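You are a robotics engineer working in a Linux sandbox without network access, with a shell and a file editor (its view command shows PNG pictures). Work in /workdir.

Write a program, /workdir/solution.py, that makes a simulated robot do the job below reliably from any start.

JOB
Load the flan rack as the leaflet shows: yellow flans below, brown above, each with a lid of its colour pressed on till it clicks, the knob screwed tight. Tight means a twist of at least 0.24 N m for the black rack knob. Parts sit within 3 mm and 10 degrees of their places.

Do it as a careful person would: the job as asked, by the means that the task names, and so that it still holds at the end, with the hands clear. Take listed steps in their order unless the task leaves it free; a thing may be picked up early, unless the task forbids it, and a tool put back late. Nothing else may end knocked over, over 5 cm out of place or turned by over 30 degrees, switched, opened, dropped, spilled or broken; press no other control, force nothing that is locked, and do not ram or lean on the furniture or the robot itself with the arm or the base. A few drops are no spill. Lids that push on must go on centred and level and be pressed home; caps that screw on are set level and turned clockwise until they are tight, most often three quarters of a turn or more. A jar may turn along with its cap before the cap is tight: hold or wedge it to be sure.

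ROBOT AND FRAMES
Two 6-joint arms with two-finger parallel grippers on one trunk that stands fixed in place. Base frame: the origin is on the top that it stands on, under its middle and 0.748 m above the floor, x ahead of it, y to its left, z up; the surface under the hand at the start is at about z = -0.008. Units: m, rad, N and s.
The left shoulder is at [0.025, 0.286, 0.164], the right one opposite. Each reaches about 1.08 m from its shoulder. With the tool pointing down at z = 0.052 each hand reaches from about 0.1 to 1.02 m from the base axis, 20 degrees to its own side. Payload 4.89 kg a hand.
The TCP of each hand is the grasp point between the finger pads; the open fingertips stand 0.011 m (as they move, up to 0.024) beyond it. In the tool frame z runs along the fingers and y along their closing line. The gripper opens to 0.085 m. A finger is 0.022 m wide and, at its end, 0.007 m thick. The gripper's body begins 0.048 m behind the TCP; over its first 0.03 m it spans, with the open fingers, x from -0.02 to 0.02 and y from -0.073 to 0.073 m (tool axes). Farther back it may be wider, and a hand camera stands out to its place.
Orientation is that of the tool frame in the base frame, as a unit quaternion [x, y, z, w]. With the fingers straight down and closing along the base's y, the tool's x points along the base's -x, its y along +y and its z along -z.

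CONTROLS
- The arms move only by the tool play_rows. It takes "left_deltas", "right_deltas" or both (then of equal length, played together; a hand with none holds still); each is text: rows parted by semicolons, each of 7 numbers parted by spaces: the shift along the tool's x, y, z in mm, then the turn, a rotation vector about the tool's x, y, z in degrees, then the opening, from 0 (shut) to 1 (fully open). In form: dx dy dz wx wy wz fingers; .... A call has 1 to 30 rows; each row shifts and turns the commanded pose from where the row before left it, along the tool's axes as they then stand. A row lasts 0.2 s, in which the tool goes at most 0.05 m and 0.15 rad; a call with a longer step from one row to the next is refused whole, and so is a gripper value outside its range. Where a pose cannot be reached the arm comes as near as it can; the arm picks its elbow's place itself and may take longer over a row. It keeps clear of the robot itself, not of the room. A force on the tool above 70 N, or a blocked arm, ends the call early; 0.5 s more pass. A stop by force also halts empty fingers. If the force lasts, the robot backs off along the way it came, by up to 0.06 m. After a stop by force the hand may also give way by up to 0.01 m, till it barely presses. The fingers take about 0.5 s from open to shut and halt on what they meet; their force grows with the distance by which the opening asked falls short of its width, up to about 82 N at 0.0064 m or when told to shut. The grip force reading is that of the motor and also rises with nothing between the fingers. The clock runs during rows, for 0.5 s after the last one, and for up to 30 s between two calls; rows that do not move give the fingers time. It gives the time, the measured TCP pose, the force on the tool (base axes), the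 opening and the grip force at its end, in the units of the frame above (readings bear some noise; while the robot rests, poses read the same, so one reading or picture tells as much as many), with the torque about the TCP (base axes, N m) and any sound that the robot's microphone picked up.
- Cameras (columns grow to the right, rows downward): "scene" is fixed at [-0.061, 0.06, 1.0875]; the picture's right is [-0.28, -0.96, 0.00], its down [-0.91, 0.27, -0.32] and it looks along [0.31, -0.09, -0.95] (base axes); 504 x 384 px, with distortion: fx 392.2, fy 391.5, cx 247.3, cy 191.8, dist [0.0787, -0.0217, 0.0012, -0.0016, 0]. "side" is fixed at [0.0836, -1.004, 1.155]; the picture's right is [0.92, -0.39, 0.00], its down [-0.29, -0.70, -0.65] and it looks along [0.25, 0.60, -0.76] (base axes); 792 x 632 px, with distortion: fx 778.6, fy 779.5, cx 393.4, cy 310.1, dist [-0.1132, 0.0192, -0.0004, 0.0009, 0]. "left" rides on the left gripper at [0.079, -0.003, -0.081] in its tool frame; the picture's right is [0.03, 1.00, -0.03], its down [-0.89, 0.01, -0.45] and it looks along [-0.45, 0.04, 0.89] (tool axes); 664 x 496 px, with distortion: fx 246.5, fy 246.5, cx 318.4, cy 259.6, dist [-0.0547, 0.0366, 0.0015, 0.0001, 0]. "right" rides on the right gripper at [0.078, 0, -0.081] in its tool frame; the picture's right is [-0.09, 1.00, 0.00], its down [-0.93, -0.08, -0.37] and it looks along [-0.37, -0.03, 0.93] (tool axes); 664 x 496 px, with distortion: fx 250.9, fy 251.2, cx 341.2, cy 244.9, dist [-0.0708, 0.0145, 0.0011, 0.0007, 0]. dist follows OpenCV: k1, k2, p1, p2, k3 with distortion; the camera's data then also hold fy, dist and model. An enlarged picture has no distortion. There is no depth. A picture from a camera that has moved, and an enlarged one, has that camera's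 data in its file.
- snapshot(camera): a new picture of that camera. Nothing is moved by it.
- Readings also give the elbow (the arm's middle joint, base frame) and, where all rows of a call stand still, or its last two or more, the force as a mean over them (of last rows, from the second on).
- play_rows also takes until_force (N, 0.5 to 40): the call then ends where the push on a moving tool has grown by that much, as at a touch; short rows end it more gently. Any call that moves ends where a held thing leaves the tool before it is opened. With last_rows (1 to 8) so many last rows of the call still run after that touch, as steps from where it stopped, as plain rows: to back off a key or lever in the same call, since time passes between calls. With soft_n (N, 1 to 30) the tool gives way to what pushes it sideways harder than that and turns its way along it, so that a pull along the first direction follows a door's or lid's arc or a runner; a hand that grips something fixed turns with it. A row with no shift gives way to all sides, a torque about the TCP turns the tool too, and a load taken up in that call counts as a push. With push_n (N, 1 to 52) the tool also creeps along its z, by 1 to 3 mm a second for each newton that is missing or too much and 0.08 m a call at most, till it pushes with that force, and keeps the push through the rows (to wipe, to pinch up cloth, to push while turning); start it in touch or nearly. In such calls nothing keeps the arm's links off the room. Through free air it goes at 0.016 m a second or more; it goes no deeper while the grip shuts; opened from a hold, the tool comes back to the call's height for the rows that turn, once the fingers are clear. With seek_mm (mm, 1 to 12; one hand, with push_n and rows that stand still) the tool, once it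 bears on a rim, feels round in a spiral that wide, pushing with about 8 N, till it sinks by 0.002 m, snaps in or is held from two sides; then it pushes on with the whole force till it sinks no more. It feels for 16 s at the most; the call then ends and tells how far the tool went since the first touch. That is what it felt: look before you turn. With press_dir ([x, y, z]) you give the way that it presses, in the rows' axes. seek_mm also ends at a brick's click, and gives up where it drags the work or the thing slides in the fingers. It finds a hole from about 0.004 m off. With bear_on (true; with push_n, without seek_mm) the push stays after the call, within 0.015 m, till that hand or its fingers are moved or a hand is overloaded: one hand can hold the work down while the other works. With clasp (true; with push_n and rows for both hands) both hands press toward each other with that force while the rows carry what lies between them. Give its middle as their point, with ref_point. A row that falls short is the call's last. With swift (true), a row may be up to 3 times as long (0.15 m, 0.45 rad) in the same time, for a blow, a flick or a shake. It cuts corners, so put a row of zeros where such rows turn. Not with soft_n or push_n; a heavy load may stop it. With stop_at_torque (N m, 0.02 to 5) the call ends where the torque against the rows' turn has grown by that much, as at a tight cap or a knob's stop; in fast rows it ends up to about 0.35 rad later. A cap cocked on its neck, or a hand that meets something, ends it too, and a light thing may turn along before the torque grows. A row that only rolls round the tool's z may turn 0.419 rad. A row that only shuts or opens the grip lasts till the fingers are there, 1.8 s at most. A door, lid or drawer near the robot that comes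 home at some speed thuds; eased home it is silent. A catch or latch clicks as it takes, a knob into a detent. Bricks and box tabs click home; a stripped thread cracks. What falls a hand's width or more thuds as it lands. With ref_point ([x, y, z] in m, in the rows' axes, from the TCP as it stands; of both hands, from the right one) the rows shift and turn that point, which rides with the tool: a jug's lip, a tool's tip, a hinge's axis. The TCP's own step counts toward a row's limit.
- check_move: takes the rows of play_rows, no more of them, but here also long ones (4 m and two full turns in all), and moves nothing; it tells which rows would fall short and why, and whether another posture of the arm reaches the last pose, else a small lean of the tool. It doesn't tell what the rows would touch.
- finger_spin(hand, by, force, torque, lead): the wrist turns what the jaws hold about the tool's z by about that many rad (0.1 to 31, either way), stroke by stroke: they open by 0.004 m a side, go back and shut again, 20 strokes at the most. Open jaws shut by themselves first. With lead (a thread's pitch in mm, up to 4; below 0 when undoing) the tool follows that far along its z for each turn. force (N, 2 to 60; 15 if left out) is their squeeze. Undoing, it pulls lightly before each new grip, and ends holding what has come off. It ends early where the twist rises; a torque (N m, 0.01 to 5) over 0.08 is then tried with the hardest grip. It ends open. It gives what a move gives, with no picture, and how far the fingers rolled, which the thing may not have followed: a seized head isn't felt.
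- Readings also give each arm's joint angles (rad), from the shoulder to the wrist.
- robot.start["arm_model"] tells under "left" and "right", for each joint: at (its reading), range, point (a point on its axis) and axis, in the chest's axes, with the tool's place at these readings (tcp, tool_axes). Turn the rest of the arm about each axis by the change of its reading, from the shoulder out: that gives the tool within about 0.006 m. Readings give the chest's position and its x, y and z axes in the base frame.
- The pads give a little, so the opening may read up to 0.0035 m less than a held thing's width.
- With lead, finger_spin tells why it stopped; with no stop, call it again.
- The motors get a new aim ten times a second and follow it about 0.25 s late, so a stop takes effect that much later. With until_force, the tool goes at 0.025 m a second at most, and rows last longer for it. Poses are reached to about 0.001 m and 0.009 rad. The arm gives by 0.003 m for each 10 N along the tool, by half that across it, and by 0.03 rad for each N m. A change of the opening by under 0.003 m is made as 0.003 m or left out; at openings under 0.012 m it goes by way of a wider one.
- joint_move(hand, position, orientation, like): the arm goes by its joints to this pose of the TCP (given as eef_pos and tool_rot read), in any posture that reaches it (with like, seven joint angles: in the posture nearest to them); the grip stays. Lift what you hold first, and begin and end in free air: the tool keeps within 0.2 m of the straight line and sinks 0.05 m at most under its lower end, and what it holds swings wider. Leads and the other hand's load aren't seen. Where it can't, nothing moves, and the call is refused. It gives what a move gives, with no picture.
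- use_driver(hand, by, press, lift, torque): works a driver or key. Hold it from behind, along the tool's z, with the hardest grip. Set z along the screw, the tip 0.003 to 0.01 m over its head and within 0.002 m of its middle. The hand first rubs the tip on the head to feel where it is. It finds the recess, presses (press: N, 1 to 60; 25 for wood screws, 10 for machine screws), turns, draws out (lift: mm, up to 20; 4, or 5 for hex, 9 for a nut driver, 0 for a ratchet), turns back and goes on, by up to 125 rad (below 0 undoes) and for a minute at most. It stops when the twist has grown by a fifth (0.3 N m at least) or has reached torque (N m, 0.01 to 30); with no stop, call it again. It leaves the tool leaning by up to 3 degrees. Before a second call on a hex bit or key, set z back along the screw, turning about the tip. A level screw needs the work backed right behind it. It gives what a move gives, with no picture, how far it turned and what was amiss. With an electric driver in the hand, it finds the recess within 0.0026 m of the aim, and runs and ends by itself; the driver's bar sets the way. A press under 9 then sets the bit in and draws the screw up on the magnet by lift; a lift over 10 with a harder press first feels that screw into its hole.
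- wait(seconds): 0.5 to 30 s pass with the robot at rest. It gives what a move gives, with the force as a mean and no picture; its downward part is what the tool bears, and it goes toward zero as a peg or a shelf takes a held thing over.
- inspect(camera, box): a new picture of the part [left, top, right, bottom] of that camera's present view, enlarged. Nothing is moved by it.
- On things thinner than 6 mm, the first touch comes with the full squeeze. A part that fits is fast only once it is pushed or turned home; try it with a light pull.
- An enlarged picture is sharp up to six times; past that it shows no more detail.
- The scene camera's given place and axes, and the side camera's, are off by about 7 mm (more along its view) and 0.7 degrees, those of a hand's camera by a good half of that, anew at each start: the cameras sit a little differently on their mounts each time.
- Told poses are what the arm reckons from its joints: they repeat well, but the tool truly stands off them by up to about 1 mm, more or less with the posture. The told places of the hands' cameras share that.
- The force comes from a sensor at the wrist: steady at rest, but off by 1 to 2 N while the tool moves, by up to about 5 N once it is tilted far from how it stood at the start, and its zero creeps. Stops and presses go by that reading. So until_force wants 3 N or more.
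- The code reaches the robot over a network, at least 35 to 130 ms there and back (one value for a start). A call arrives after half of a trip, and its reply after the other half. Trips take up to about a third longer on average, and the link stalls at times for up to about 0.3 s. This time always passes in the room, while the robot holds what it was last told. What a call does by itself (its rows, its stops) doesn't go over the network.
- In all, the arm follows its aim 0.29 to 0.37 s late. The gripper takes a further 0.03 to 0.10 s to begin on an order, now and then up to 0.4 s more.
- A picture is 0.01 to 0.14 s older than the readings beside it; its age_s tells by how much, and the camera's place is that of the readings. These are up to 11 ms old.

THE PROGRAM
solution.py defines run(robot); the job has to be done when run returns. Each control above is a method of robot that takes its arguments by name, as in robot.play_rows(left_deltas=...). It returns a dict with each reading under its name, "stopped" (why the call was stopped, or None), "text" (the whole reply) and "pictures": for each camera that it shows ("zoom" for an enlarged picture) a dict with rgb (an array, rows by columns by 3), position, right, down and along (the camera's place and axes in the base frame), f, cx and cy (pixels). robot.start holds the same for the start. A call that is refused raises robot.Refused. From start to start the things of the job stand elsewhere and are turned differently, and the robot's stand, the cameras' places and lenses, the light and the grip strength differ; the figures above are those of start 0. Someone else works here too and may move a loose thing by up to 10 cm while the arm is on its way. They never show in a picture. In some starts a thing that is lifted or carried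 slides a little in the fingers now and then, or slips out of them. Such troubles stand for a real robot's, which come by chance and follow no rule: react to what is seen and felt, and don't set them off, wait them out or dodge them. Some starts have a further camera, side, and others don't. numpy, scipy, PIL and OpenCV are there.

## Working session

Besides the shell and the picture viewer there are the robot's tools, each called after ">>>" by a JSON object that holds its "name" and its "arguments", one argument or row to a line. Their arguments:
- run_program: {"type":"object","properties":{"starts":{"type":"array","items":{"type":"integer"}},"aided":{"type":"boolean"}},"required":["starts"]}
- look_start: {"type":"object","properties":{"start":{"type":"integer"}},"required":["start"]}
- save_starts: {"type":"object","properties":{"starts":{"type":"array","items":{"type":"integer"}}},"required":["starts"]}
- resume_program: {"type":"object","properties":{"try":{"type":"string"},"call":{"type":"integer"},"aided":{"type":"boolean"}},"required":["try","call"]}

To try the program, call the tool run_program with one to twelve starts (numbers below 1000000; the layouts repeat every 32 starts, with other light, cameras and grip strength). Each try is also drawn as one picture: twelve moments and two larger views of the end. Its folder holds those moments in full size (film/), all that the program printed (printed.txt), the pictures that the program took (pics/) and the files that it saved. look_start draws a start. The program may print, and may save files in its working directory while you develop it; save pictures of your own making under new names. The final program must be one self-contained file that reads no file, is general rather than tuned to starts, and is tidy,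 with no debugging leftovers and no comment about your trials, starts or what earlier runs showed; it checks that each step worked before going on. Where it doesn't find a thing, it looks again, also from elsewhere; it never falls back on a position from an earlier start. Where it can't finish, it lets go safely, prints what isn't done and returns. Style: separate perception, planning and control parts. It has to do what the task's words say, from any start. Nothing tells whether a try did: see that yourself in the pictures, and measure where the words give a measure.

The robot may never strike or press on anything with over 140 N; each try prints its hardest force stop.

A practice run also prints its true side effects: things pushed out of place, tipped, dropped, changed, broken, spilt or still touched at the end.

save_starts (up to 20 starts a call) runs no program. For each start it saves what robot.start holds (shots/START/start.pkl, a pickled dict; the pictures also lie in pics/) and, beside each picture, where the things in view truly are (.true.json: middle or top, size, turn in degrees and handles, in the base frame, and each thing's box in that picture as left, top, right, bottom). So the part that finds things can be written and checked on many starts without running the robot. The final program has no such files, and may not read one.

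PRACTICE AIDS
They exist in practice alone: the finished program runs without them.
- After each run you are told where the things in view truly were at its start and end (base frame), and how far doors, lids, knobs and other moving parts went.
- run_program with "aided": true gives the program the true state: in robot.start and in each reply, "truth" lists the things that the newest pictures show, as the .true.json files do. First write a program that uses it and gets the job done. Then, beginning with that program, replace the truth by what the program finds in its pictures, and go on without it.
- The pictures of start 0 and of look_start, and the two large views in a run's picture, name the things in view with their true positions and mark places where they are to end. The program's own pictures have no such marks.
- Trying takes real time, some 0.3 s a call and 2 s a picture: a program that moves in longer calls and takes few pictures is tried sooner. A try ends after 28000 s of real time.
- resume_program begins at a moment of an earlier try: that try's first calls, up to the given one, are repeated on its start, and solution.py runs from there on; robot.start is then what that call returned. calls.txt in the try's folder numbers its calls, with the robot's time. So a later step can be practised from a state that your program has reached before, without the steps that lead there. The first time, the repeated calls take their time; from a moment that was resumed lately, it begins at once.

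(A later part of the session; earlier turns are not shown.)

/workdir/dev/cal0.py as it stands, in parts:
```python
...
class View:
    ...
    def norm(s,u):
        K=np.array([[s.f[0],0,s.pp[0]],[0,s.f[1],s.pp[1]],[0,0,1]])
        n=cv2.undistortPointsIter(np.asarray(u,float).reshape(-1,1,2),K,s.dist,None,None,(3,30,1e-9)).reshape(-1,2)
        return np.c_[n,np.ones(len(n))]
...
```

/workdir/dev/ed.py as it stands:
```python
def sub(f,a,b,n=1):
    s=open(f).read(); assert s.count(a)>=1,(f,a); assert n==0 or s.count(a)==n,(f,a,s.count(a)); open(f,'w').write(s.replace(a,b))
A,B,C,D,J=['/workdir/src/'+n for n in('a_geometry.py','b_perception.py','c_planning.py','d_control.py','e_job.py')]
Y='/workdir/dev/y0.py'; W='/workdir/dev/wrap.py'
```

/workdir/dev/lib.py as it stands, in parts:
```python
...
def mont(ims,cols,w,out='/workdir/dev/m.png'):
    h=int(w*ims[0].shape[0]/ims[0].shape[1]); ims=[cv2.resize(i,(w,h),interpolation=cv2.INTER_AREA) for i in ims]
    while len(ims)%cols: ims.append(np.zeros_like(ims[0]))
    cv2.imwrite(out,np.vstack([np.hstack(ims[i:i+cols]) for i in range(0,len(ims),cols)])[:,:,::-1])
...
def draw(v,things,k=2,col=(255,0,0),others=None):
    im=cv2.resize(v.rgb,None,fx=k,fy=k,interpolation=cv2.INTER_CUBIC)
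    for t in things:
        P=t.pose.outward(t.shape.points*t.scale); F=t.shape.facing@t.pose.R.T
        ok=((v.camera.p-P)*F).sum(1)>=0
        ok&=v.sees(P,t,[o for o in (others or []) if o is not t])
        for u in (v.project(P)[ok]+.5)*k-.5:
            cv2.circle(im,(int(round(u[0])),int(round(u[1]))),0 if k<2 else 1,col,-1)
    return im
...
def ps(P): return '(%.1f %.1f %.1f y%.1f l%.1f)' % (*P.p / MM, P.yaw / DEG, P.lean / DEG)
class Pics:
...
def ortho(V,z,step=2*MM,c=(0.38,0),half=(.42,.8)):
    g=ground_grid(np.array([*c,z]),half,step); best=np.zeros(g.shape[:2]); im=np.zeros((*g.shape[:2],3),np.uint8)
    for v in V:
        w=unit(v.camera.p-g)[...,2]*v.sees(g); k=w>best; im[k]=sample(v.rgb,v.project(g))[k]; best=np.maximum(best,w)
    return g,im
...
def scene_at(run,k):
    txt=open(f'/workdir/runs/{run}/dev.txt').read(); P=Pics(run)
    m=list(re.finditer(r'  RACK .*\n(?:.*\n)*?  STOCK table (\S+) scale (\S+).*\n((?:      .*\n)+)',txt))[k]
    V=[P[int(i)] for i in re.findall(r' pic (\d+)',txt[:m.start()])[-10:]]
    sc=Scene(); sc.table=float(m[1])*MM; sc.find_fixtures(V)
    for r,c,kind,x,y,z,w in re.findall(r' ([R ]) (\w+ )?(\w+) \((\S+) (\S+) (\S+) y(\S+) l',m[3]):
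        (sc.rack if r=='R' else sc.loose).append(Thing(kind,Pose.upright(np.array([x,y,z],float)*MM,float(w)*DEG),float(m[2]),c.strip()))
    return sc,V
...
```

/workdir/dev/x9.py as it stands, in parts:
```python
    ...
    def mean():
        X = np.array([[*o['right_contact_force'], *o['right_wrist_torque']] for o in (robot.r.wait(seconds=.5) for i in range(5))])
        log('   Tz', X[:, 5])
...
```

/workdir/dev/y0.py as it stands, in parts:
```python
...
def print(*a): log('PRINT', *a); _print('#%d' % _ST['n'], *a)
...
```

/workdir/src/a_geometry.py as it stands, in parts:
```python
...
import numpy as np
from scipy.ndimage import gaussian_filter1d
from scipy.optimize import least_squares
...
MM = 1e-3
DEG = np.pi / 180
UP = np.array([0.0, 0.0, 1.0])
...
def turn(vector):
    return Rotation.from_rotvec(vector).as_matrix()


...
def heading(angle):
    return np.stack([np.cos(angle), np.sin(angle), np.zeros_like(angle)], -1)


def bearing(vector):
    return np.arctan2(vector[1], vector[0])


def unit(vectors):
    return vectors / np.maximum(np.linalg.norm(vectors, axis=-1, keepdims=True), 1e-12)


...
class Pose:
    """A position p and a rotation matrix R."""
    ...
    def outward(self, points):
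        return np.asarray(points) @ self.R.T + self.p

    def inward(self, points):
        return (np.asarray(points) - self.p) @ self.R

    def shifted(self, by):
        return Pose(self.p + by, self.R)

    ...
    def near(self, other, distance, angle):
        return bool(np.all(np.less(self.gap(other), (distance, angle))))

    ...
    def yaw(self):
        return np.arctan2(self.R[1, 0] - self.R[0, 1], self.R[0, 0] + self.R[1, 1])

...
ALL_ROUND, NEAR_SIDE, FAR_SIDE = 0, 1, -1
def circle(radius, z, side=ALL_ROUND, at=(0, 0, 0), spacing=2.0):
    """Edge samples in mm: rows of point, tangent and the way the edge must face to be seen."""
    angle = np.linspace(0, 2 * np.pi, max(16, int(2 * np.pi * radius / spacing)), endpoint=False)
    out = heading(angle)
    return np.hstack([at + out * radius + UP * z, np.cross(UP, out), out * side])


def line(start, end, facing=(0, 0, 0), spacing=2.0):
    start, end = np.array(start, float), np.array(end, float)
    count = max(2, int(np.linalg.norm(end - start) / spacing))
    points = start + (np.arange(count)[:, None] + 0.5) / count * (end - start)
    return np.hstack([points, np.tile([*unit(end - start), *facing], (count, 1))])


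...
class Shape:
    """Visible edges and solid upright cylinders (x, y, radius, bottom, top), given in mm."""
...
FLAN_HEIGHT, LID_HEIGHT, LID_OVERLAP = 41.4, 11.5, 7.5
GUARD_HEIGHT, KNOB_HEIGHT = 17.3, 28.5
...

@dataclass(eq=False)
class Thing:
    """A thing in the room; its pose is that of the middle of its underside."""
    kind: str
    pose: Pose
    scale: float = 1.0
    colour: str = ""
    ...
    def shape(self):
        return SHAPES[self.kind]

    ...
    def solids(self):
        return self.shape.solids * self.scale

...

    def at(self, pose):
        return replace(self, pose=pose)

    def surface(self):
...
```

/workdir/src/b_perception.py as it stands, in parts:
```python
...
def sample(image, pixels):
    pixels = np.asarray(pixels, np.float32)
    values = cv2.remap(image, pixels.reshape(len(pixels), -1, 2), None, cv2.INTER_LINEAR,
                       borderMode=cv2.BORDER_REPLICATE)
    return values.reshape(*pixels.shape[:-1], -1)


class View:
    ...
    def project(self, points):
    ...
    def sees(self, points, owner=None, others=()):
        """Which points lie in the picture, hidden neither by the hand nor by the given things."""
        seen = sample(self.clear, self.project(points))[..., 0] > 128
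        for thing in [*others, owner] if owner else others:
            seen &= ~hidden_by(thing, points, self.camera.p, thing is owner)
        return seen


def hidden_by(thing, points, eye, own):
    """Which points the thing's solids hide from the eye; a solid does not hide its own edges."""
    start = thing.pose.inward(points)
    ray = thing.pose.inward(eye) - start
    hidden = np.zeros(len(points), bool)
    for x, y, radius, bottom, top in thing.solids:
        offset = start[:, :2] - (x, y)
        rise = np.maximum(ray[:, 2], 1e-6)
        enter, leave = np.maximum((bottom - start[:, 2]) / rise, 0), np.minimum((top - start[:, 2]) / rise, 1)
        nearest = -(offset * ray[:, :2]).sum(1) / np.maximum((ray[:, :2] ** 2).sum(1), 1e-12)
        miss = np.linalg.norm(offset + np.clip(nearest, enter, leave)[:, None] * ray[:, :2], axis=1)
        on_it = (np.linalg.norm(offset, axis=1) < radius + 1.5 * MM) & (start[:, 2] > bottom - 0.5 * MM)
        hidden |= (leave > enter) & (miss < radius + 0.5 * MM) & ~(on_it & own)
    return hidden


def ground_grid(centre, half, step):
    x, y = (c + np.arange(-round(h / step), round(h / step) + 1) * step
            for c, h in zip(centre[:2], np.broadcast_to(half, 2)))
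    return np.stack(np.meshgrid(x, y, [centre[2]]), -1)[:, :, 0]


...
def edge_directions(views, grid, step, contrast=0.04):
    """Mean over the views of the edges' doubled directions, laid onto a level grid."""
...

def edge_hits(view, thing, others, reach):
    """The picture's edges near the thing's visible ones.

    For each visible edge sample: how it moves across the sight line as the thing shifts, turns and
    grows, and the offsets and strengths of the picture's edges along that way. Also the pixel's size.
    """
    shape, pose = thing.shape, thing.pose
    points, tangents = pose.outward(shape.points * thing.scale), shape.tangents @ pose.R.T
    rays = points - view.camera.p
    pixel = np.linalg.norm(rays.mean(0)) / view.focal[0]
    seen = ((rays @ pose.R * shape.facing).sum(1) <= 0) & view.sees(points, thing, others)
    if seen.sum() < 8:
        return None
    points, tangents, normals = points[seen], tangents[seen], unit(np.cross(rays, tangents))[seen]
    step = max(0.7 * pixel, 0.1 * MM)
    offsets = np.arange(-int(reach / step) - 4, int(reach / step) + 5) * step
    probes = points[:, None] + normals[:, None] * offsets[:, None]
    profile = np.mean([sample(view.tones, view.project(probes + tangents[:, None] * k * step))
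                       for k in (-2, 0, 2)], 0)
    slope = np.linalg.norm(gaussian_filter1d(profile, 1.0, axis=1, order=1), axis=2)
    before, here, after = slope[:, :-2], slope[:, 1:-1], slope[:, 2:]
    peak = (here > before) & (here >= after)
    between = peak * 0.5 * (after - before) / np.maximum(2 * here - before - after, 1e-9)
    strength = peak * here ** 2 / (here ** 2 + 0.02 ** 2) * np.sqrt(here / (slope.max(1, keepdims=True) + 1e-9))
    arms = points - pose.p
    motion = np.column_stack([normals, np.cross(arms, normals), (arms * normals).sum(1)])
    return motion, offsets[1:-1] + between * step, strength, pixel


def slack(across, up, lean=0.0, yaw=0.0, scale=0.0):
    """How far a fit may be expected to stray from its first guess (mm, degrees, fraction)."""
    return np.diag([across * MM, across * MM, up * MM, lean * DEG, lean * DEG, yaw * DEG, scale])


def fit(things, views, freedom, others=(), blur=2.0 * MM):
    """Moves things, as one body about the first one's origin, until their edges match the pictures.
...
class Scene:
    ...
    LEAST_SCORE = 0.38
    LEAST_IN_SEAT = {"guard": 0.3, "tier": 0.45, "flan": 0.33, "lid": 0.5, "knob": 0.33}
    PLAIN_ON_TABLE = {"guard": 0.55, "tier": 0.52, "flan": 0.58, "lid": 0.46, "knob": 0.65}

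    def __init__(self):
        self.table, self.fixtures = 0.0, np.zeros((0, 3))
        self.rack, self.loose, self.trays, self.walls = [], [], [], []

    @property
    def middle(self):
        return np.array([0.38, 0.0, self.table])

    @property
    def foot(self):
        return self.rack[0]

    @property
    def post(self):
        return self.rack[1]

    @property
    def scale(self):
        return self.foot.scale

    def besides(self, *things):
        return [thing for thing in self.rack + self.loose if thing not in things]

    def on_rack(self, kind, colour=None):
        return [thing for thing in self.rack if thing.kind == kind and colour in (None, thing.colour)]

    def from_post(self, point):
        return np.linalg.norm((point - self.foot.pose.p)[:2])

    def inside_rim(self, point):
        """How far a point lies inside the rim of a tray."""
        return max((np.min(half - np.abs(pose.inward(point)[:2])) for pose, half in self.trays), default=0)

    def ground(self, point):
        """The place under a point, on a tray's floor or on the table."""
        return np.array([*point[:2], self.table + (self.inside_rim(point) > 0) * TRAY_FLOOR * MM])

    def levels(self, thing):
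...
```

```bash
cd /workdir/dev && cp -r ../src src_034 && export OMP_NUM_THREADS=1 OPENBLAS_NUM_THREADS=1 && sed -n '599,615p' ../runs/034_start36/dev.txt | cut -c1-150 | grep -v "^#.*F \["; sed -n '634,650p' ../runs/034_start61/dev.txt | cut -c1-150 | grep -v "^#.*F \["; grep -n "PRINT" ../runs/022_start4/dev.txt | head; grep -A14 "== PICK knob" ../runs/034_start41/dev.txt | grep "pic\|locate"
```

```text
== PICK yellow lid left (160.1 61.5 -1.6 y-0.0 l0.0) cpu 162
    grasp yellow lid left (160.1 61.5 21.0 y-160.0 t0.0) op 67 cl 20.0 cost 2.2
#461 pic 118 left f250
#462 pic 119 left f1042
    locate yellow lid (159.2 60.7 -1.6 y-0.0 l0.0) moved [-0.89 -0.74  0.  ] dyaw 0.0 score 0.45 sc 0.987
    grasp yellow lid left (159.2 60.7 21.2 y-160.0 t0.0) op 66 cl 20.0 cost 2.2
#465 pic 120 left f847
    locate yellow lid (158.0 60.4 -1.6 y-0.0 l0.0) moved [-1.13 -0.3   0.  ] dyaw 0.0 score 0.60 sc 1.018
#471 pic 121 left f390
    held yellow lid moved [0.08 0.67 0.02] turn [0.1  0.17 0.  ] score 0.46
== PICK yellow lid right (420.4 -359.4 -2.2 y-0.0 l0.0) cpu 175
    grasp yellow lid right (420.4 -359.4 20.2 y-30.0 t0.0) op 68 cl 20.0 cost 3.9
#493 pic 129 right f226
#494 pic 130 right f983
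    locate yellow lid (420.0 -359.3 -2.2 y-0.0 l0.0) moved [-0.4  0.1  0. ] dyaw -0.0 score 0.47 sc 1.013
#497 pic 131 right f784
    locate yellow lid (420.1 -359.8 -2.2 y-0.0 l0.0) moved [ 0.11 -0.5   0.  ] dyaw 0.0 score 0.51 sc 1.024
#502 pic 132 right f401
    held yellow lid moved [ 0.93  0.99 -1.74] turn [ 0.   -0.    0.01] score 0.55
    rack (267.9 -106.2 -2.2 y101.6 l0.0) 0.68
    flan moved [-0.39 -0.14  0.  ] 0.67
205:PRINT Setback: the yellow lid does not sit in its seat
356:PRINT Setback: the yellow flan is not where it was
506:PRINT Setback: the rack is not where it was
606:PRINT Setback: the brown flan slipped out of the fingers
639:PRINT Setback: the rack is not where it was
662:PRINT Setback: the rack is not in sight
685:PRINT Setback: the rack is not in sight
708:PRINT Setback: the rack is not in sight
710:PRINT Not done: brown flan not on the rack; brown lid not on the rack; guard not on the rack; knob not on the rack
#359 pic 91 right f246
#360 pic 92 right f1328
    locate knob (457.1 -2.9 0.2 y-0.0 l0.0) moved [ 0.08 -0.2   0.  ] dyaw 0.0 score 0.79 sc 1.012
#363 pic 93 right f1001
    locate knob (457.4 -2.5 0.2 y0.0 l0.0) moved [0.3  0.39 0.  ] dyaw 0.0 score 0.84 sc 1.014
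#368 pic 94 right f535
```

```bash
cd /workdir/dev && export OMP_NUM_THREADS=1 OPENBLAS_NUM_THREADS=1 && cat > e1.py <<'E'
from ed import *
sub(A,'''

@dataclass(eq=False)
class Thing:
    """A thing in the room; its pose is that of the middle of its underside."""
''','''
# The round parts, which may get overturned: their walls (radius and height of the lower and the upper end),
# the further edges on their undersides and tops, and the leans in degrees at which they may come to rest.
ROUND_PARTS = {
    "flan": ([(20.7, 0.3, 24.6, FLAN_HEIGHT - 0.3)], [], [circle(23.9, FLAN_HEIGHT - 3.9, FAR_SIDE)], (85, 180)),
    "lid": ([(27.2, 0.2, 27.1, LID_HEIGHT - 1)], [circle(25.2, 0), circle(25.2, LID_OVERLAP, FAR_SIDE)],
            [circle(22.9, LID_HEIGHT)], (90, 180)),
    "knob": ([(11.0, 0.2, 11.0, 16.4), (16.6, 17, 16.6, KNOB_HEIGHT - 1)], [], [], (80, 180)),
}


def outline(kind, eye):
    """The shape of a round part as it shows from any side; the eye is given in its frame, in mm."""
    walls, underside, top, _ = ROUND_PARTS[kind]
    edges = [*underside] if eye[2] < 0 else [*top] if eye[2] > walls[-1][3] else []
    for r0, z0, r1, z1 in walls:
        edges += [circle(r0, z0, ALL_ROUND if eye[2] < z0 else NEAR_SIDE),
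                  circle(r1, z1, ALL_ROUND if eye[2] > z1 else NEAR_SIDE)]
        grazing = (r0 + (r1 - r0) * (eye[2] - z0) / (z1 - z0)) / np.hypot(*eye[:2])
        if abs(grazing) < 1:
            flanks = heading(bearing(eye) + np.arccos(grazing) * np.array([-1, 1]))
            edges += [line(out * r0 + UP * z0, out * r1 + UP * z1, spacing=1.5) for out in flanks]
    return Shape(edges)


@dataclass(eq=False)
class Thing:
    """A thing in the room; its pose is that of the middle of its underside."""
''')
sub(A,'''    def at(self, pose):
        return replace(self, pose=pose)
''','''    @property
    def centre(self):
        return (self.pose.p + self.top) / 2

    @property
    def overturned(self):
        return self.kind in ROUND_PARTS and self.pose.lean > 55 * DEG

    def at(self, pose):
        return replace(self, pose=pose)

    def resting(self, ground, yaw=0.0, lean=0.0):
        """The thing lying on a point of the ground, its top leaning toward yaw."""
        turned = self.at(Pose(R=turn(UP * yaw) @ turn([0, lean, 0])))
        return turned.at(turned.pose.shifted(ground - [*turned.centre[:2], turned.bottom]))

    @property
    def bottom(self):
        """The height of its lowest point."""
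        _, _, radius, low, high = self.solids.T
        rise = self.pose.R[2, 2]
        return self.pose.p[2] + (np.minimum(low * rise, high * rise) - radius * np.sin(self.pose.lean)).min()

    def shape_from(self, eye):
        return outline(self.kind, self.pose.inward(eye) / self.scale / MM) if self.overturned else self.shape
''')
sub(B,'''        rise = np.maximum(ray[:, 2], 1e-6)
        enter, leave = np.maximum((bottom - start[:, 2]) / rise, 0), np.minimum((top - start[:, 2]) / rise, 1)
''','''        enter, leave = np.sort([(z - start[:, 2]) / (ray[:, 2] + 1e-9) for z in (bottom, top)], 0).clip(0, 1)
''')
sub(B,"shape, pose = thing.shape, thing.pose\n","shape, pose = thing.shape_from(view.camera.p), thing.pose\n")
sub('lib.py','''        P=t.pose.outward(t.shape.points*t.scale); F=t.shape.facing@t.pose.R.T''','''        sh=t.shape_from(v.camera.p); P=t.pose.outward(sh.points*t.scale); F=sh.facing@t.pose.R.T''')
E
python e1.py && cat > t60.py <<'E'
from lib import *
ims=[]
for run,idx,p,sc in (('034_start36',(119,120),(159.5,61,-1.6),1.01),('034_start61',(130,131),(420,-359.4,-2.2),1.029)):
    P=Pics(run); V=[P[i] for i in idx]
    t=Thing('lid',Pose(),sc).resting(np.array(p)*MM,0,np.pi)
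    f,=fit([t],V,slack(3,0.3,0.3,0,0.0),blur=3*MM); print(ps(f.pose),f.score,f.scale)
    for v in V:
        g,=fit([t],[v],slack(4,4,8,8),blur=3*MM); print('  ',ps(g.pose),g.score)
        ims.append(draw(v,[f],2,(0,255,0)))
mont(ims,2,800)
E
python t60.py
```

```text
(158.6 60.6 9.9 y64.0 l179.8) 0.7750417052863225 1.01
   (158.6 60.6 9.8 y73.0 l179.5) 0.8060287197165887
   (158.5 60.5 9.7 y178.7 l179.8) 0.744774948858573
(419.6 -360.0 10.0 y-49.7 l179.9) 0.7683360355136237 1.029
   (419.5 -359.9 10.4 y103.4 l179.9) 0.8121566545156853
   (419.6 -360.1 10.1 y67.2 l179.8) 0.7615118660868159
```

View /workdir/dev/m.png

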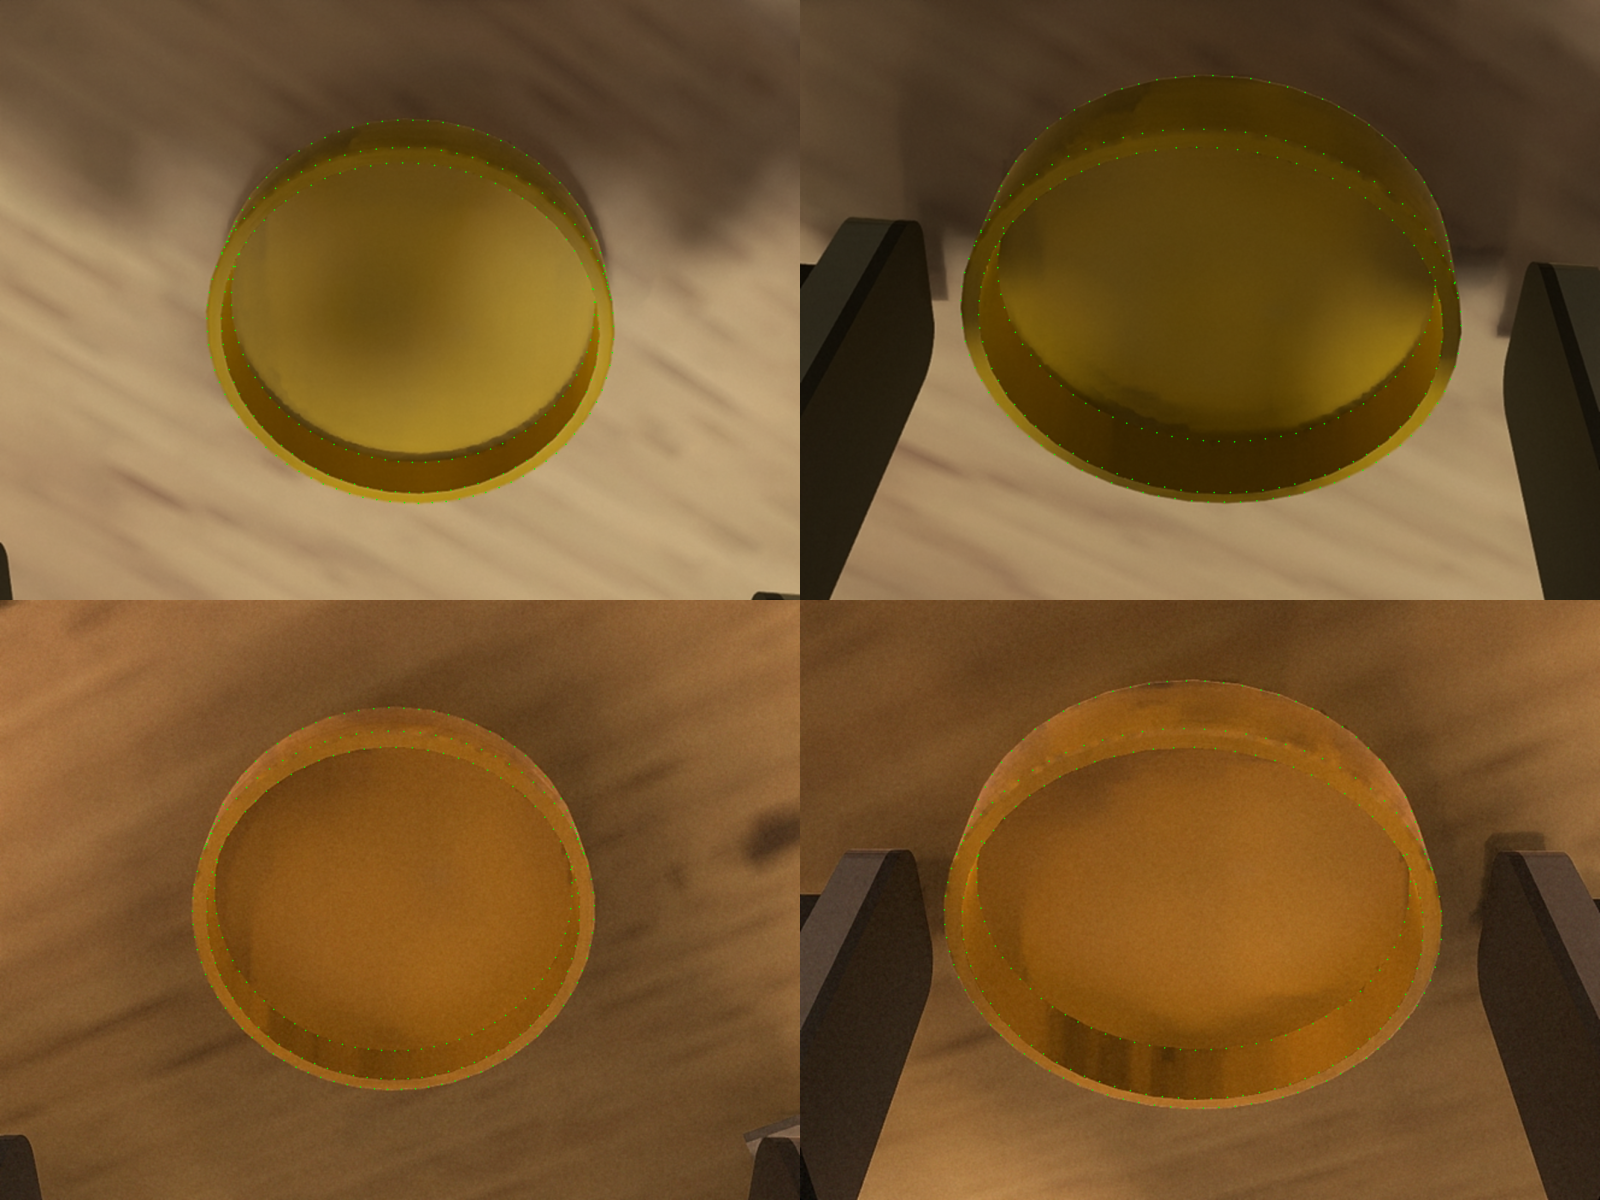

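```bash
cd /workdir && diff -r dev/src_034 src | head -100 && ls runs | tail -2
```

```text
diff -r dev/src_034/a_geometry.py src/a_geometry.py
239a240,262
> # The round parts, which may get overturned: their walls (radius and height of the lower and the upper end),
> # the further edges on their undersides and tops, and the leans in degrees at which they may come to rest.
> ROUND_PARTS = {
>     "flan": ([(20.7, 0.3, 24.6, FLAN_HEIGHT - 0.3)], [], [circle(23.9, FLAN_HEIGHT - 3.9, FAR_SIDE)], (85, 180)),
>     "lid": ([(27.2, 0.2, 27.1, LID_HEIGHT - 1)], [circle(25.2, 0), circle(25.2, LID_OVERLAP, FAR_SIDE)],
>             [circle(22.9, LID_HEIGHT)], (90, 180)),
>     "knob": ([(11.0, 0.2, 11.0, 16.4), (16.6, 17, 16.6, KNOB_HEIGHT - 1)], [], [], (80, 180)),
> }
> 
> 
> def outline(kind, eye):
>     """The shape of a round part as it shows from any side; the eye is given in its frame, in mm."""
>     walls, underside, top, _ = ROUND_PARTS[kind]
>     edges = [*underside] if eye[2] < 0 else [*top] if eye[2] > walls[-1][3] else []
>     for r0, z0, r1, z1 in walls:
>         edges += [circle(r0, z0, ALL_ROUND if eye[2] < z0 else NEAR_SIDE),
>                   circle(r1, z1, ALL_ROUND if eye[2] > z1 else NEAR_SIDE)]
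>         grazing = (r0 + (r1 - r0) * (eye[2] - z0) / (z1 - z0)) / np.hypot(*eye[:2])
>         if abs(grazing) < 1:
>             flanks = heading(bearing(eye) + np.arccos(grazing) * np.array([-1, 1]))
>             edges += [line(out * r0 + UP * z0, out * r1 + UP * z1, spacing=1.5) for out in flanks]
>     return Shape(edges)
> 
270a294,301
>     @property
>     def centre(self):
>         return (self.pose.p + self.top) / 2
> 
>     @property
>     def overturned(self):
>         return self.kind in ROUND_PARTS and self.pose.lean > 55 * DEG
> 
272a304,318
> 
>     def resting(self, ground, yaw=0.0, lean=0.0):
>         """The thing lying on a point of the ground, its top leaning toward yaw."""
>         turned = self.at(Pose(R=turn(UP * yaw) @ turn([0, lean, 0])))
>         return turned.at(turned.pose.shifted(ground - [*turned.centre[:2], turned.bottom]))
> 
>     @property
>     def bottom(self):
>         """The height of its lowest point."""
>         _, _, radius, low, high = self.solids.T
>         rise = self.pose.R[2, 2]
>         return self.pose.p[2] + (np.minimum(low * rise, high * rise) - radius * np.sin(self.pose.lean)).min()
> 
>     def shape_from(self, eye):
>         return outline(self.kind, self.pose.inward(eye) / self.scale / MM) if self.overturned else self.shape
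diff -r dev/src_034/b_perception.py src/b_perception.py
71,72c71
<         rise = np.maximum(ray[:, 2], 1e-6)
<         enter, leave = np.maximum((bottom - start[:, 2]) / rise, 0), np.minimum((top - start[:, 2]) / rise, 1)
---
>         enter, leave = np.sort([(z - start[:, 2]) / (ray[:, 2] + 1e-9) for z in (bottom, top)], 0).clip(0, 1)
189c188
<     shape, pose = thing.shape, thing.pose
---
>     shape, pose = thing.shape_from(view.camera.p), thing.pose
034_start61
034_start62
```

```bash
cd /workdir/dev && export OMP_NUM_THREADS=1 OPENBLAS_NUM_THREADS=1 && cat > e2.py <<'E'
from ed import *
sub(B,'''def edge_hits(view, thing, others, reach):''','''def silhouette(thing, eye):
    """Where an overturned thing's visible edges show on the level of its centre, and their doubled directions."""
    shape, pose = thing.shape_from(eye), thing.pose
    points = pose.outward(shape.points * thing.scale)
    seen = ((points - eye) @ pose.R * shape.facing).sum(1) <= 0
    rays = (points - eye)[seen]
    places, tangents = (v - rays * v[:, 2:] / rays[:, 2:]
                        for v in (points[seen] - thing.centre, shape.tangents[seen] @ pose.R.T))
    return places, -heading(2 * bearing(tangents.T))[:, :2]


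def sweep(views, thing, lean, centre, half, count):
    """The best matches for an overturned thing; its outline is drawn anew for each tile of the table."""
    step, tile, border = 2 * MM, 32, 30
    guesses = [thing.resting(centre, yaw, lean) for yaw in np.arange(0, 360, 15 if lean < 3 else 360) * DEG]
    grid = ground_grid(guesses[0].centre, np.add(half, border * step), step)
    scores, weights = np.zeros((len(guesses), *grid.shape[:2]), np.float32), np.zeros(grid.shape[:2], np.float32)
    for view in views:
        windows = sliding_window_view(edge_directions([view], grid, step), (tile, tile), (0, 1))
        for row, column in product(*(range(border, size - border, tile) for size in windows.shape[:2])):
            area, seen = np.s_[row:row + tile, column:column + tile], windows[row, column].any(0)
            weights[area] += seen
            for guess, score in zip(guesses, scores) if seen.any() else ():
                places, directions = silhouette(guess, view.camera.p - grid[area].mean((0, 1)) + guess.centre)
                x, y, _ = np.rint(places / step).astype(int).clip(-border, border).T
                score[area] += np.tensordot(directions, windows[row + y, column + x]) / len(places)
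    best_score, found = scores.max(0) / np.maximum(weights, 2), []
    for _ in range(count):
        row, column = map(int, np.unravel_index(best_score.argmax(), best_score.shape))
        guess = guesses[scores[:, row, column].argmax()]
        found.append(replace(guess, pose=guess.pose.shifted(grid[row, column] - guess.centre), score=best_score[row, column]))
        cv2.circle(best_score, (column, row), 5, -1, -1)
    return found


def edge_hits(view, thing, others, reach):''')
sub(A,'''from scipy.ndimage''','''from numpy.lib.stride_tricks import sliding_window_view
from scipy.ndimage''')
E
python e2.py && cat > t61.py <<'E'
from lib import *
def ts(t): return '%s c(%.0f %.0f %.0f) az%.0f l%.0f b%.1f %.2f'%(t,*t.centre/MM,bearing(t.pose.R[:,2])/DEG,t.pose.lean/DEG,t.bottom/MM,t.score)
for run,k,kind,lean in [('034_start56',1,'flan',85),('034_start56',2,'flan',85),('034_start36',1,'lid',180),('034_start61',2,'lid',180),('034_start61',3,'lid',180)]:
    sc,V=scene_at(run,k); t0=time.time()
    G=sweep(V,Thing(kind,Pose(),sc.scale),lean*DEG,sc.middle+UP*4*MM,sc.HALF_SIZE,8); print(run,k,'%.1fs'%(time.time()-t0), sc.table)
    for g in G:
        W=[v for v in V if unit(v.camera.p-g.pose.p)[2]>.5]
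        f,=fit([g],W,slack(4,4,8,10),sc.rack,3*MM); near=min(sc.besides(),key=lambda t:np.linalg.norm(t.centre-f.centre))
        print('  ',ts(g),'->',ts(f)[len(kind):],'|',near,'%.0f'%(np.linalg.norm(near.centre-f.centre)/MM), '%.2f'%fit([near],W,slack(2,0),sc.rack)[0].score)
E
python t61.py
```

```text
034_start56 1 14.1s -0.0078
   flan c(356 -458 20) az75 l85 b-3.8 0.58 ->  c(355 -463 22) az78 l77 b-3.5 0.42 | brown lid 19 0.61
   flan c(264 84 20) az-150 l85 b-3.8 0.57 ->  c(266 84 20) az-156 l84 b-3.9 0.69 | yellow flan 120 0.59
   flan c(144 338 20) az15 l85 b-3.8 0.51 ->  c(140 342 16) az8 l86 b-8.2 0.49 | brown flan 322 0.70
   flan c(138 -484 20) az30 l85 b-3.8 0.49 ->  c(138 -481 18) az34 l75 b-7.7 0.47 | brown lid 167 0.64
   flan c(76 20 20) az-30 l85 b-3.8 0.46 ->  c(72 20 16) az-28 l86 b-8.2 0.45 | yellow flan 209 0.59
   flan c(240 -342 20) az30 l85 b-3.8 0.46 ->  c(235 -347 17) az38 l76 b-8.4 0.40 | brown lid 13 0.65
   flan c(280 -580 20) az165 l85 b-3.8 0.45 ->  c(284 -582 19) az166 l82 b-5.2 0.66 | brown lid 136 0.61
   flan c(554 -108 20) az180 l85 b-3.8 0.44 ->  c(554 -110 24) az171 l84 b0.1 0.51 | guard 107 0.71
034_start56 2 14.7s -0.0078
   flan c(356 -460 20) az75 l85 b-3.8 0.60 ->  c(357 -463 17) az68 l80 b-7.8 0.41 | brown lid 14 0.65
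   flan c(282 -582 20) az75 l85 b-3.8 0.49 ->  c(283 -585 22) az76 l89 b-2.9 0.59 | brown flan 12 0.61
   flan c(360 -450 20) az-105 l85 b-3.8 0.48 ->  c(357 -456 22) az-110 l72 b-4.8 0.45 | brown lid 22 0.65
   flan c(436 -598 20) az105 l85 b-3.8 0.47 ->  c(434 -601 19) az102 l85 b-4.8 0.54 | brown flan 148 0.61
   flan c(236 -338 20) az90 l85 b-3.8 0.47 ->  c(238 -346 15) az98 l91 b-10.6 0.45 | brown lid 11 0.69
   flan c(146 344 20) az90 l85 b-3.8 0.47 ->  c(146 344 18) az91 l88 b-7.1 0.63 | brown flan 321 0.74
   flan c(52 10 20) az-45 l85 b-3.8 0.46 ->  c(46 10 22) az-54 l69 b-5.6 0.44 | yellow flan 232 0.62
   flan c(142 304 20) az90 l85 b-3.8 0.46 ->  c(144 304 17) az89 l86 b-7.5 0.49 | brown flan 299 0.74
034_start36 1 1.2s -0.0016
   lid c(170 -280 8) az0 l180 b2.4 1.10 ->  c(170 -280 9) az-23 l180 b3.3 0.68 | brown lid 1 0.70
   lid c(218 -156 8) az0 l180 b2.4 0.97 ->  c(220 -158 9) az-65 l179 b3.1 0.65 | brown lid 1 0.67
   lid c(312 -192 8) az0 l180 b2.4 0.90 ->  c(312 -193 8) az177 l179 b2.0 0.59 | yellow lid 2 0.54
   lid c(210 -90 8) az0 l180 b2.4 0.86 ->  c(213 -87 10) az-16 l179 b3.6 0.65 | brown lid 1 0.66
   lid c(400 156 8) az0 l180 b2.4 0.82 ->  c(400 154 9) az-21 l177 b1.9 0.57 | yellow lid 1 0.50
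   lid c(180 -278 8) az0 l180 b2.4 0.78 ->  c(171 -280 10) az-64 l179 b3.7 0.67 | brown lid 0 0.70
   lid c(528 314 8) az0 l180 b2.4 0.68 ->  c(531 313 5) az20 l177 b-1.9 0.63 | tier 48 0.64
   lid c(228 -158 8) az0 l180 b2.4 0.66 ->  c(220 -158 9) az-70 l179 b3.2 0.65 | brown lid 1 0.67
034_start61 2 1.2s -0.0022
   lid c(328 -280 8) az0 l180 b1.8 0.75 ->  c(327 -279 9) az-123 l177 b2.2 0.61 | brown lid 0 0.68
   lid c(314 -354 8) az0 l180 b1.8 0.73 ->  c(314 -354 9) az-86 l177 b2.3 0.67 | brown lid 0 0.72
   lid c(454 -464 8) az0 l180 b1.8 0.69 ->  c(457 -464 6) az-5 l176 b-2.0 0.67 | tier 49 0.69
   lid c(292 -470 8) az0 l180 b1.8 0.68 ->  c(293 -468 9) az-108 l175 b0.3 0.66 | yellow lid 1 0.62
   lid c(230 -434 8) az0 l180 b1.8 0.67 ->  c(231 -434 10) az-127 l178 b3.5 0.70 | brown lid 1 0.71
   lid c(262 -250 8) az0 l180 b1.8 0.64 ->  c(263 -250 10) az-63 l176 b2.2 0.60 | yellow lid 1 0.58
   lid c(270 -292 8) az0 l180 b1.8 0.59 ->  c(271 -292 10) az-128 l174 b1.3 0.58 | yellow lid 5 0.54
   lid c(452 -454 8) az0 l180 b1.8 0.50 ->  c(457 -464 7) az-3 l176 b-1.3 0.67 | tier 49 0.69
034_start61 3 1.3s -0.0022
   lid c(292 -470 8) az0 l180 b1.8 0.89 ->  c(293 -468 9) az-85 l178 b1.9 0.71 | yellow lid 1 0.64
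   lid c(454 -464 8) az0 l180 b1.8 0.89 ->  c(457 -465 5) az-37 l178 b-1.4 0.68 | tier 49 0.70
   lid c(328 -280 8) az0 l180 b1.8 0.74 ->  c(327 -278 10) az-126 l177 b3.2 0.61 | brown lid 1 0.67
   lid c(278 -316 8) az0 l180 b1.8 0.70 ->  c(280 -316 15) az-62 l166 b2.1 0.69 | yellow lid 2 0.57
   lid c(230 -434 8) az0 l180 b1.8 0.65 ->  c(230 -434 10) az-104 l178 b2.9 0.71 | brown lid 0 0.70
   lid c(514 -518 8) az0 l180 b1.8 0.60 ->  c(516 -520 6) az92 l173 b-3.3 0.57 | tier 51 0.70
   lid c(316 -356 8) az0 l180 b1.8 0.59 ->  c(315 -355 10) az-174 l176 b2.1 0.61 | brown lid 1 0.63
   lid c(530 -438 8) az0 l180 b1.8 0.59 ->  c(531 -439 7) az68 l174 b-1.3 0.63 | tier 50 0.70
```

```bash
cd /workdir/dev && export OMP_NUM_THREADS=1 OPENBLAS_NUM_THREADS=1 && cat > t62.py <<'E'
from lib import *
def changed(views, earlier, grid):
    total, count = np.zeros(grid.shape[:2], np.float32), np.zeros(grid.shape[:2], np.float32)
    for now, then in zip(views, earlier):
        seen = now.sees(grid) & then.sees(grid) & (unit(now.camera.p - grid)[..., 2] > 0.5)
        difference = (sample(now.tones, now.project(grid)) - sample(then.tones, then.project(grid)))
        difference = cv2.GaussianBlur(difference, (0, 0), 2) - cv2.GaussianBlur(difference, (0, 0), 15)
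        total += seen * np.minimum(np.linalg.norm(difference, axis=2) / 0.2, 1)**2; count += seen
    return cv2.GaussianBlur(total / np.maximum(count, 2),(0,0),4)
ims=[]
for run,k in [('034_start56',1),('034_start56',2),('034_start36',2)]:
    sc,V=scene_at(run,k); _,V0=scene_at(run,0)
    g,im=ortho(V,sc.table+.02,2*MM,half=(.38,.62))
    c=changed(V,V0,g)
    ims+=[im.transpose(1,0,2)[::-1,::-1].copy(),np.repeat((c*255).astype(np.uint8).T[::-1,::-1,None],3,2)]
mont(ims,2,620)
E
python t62.py
```

```text
(no output)
```

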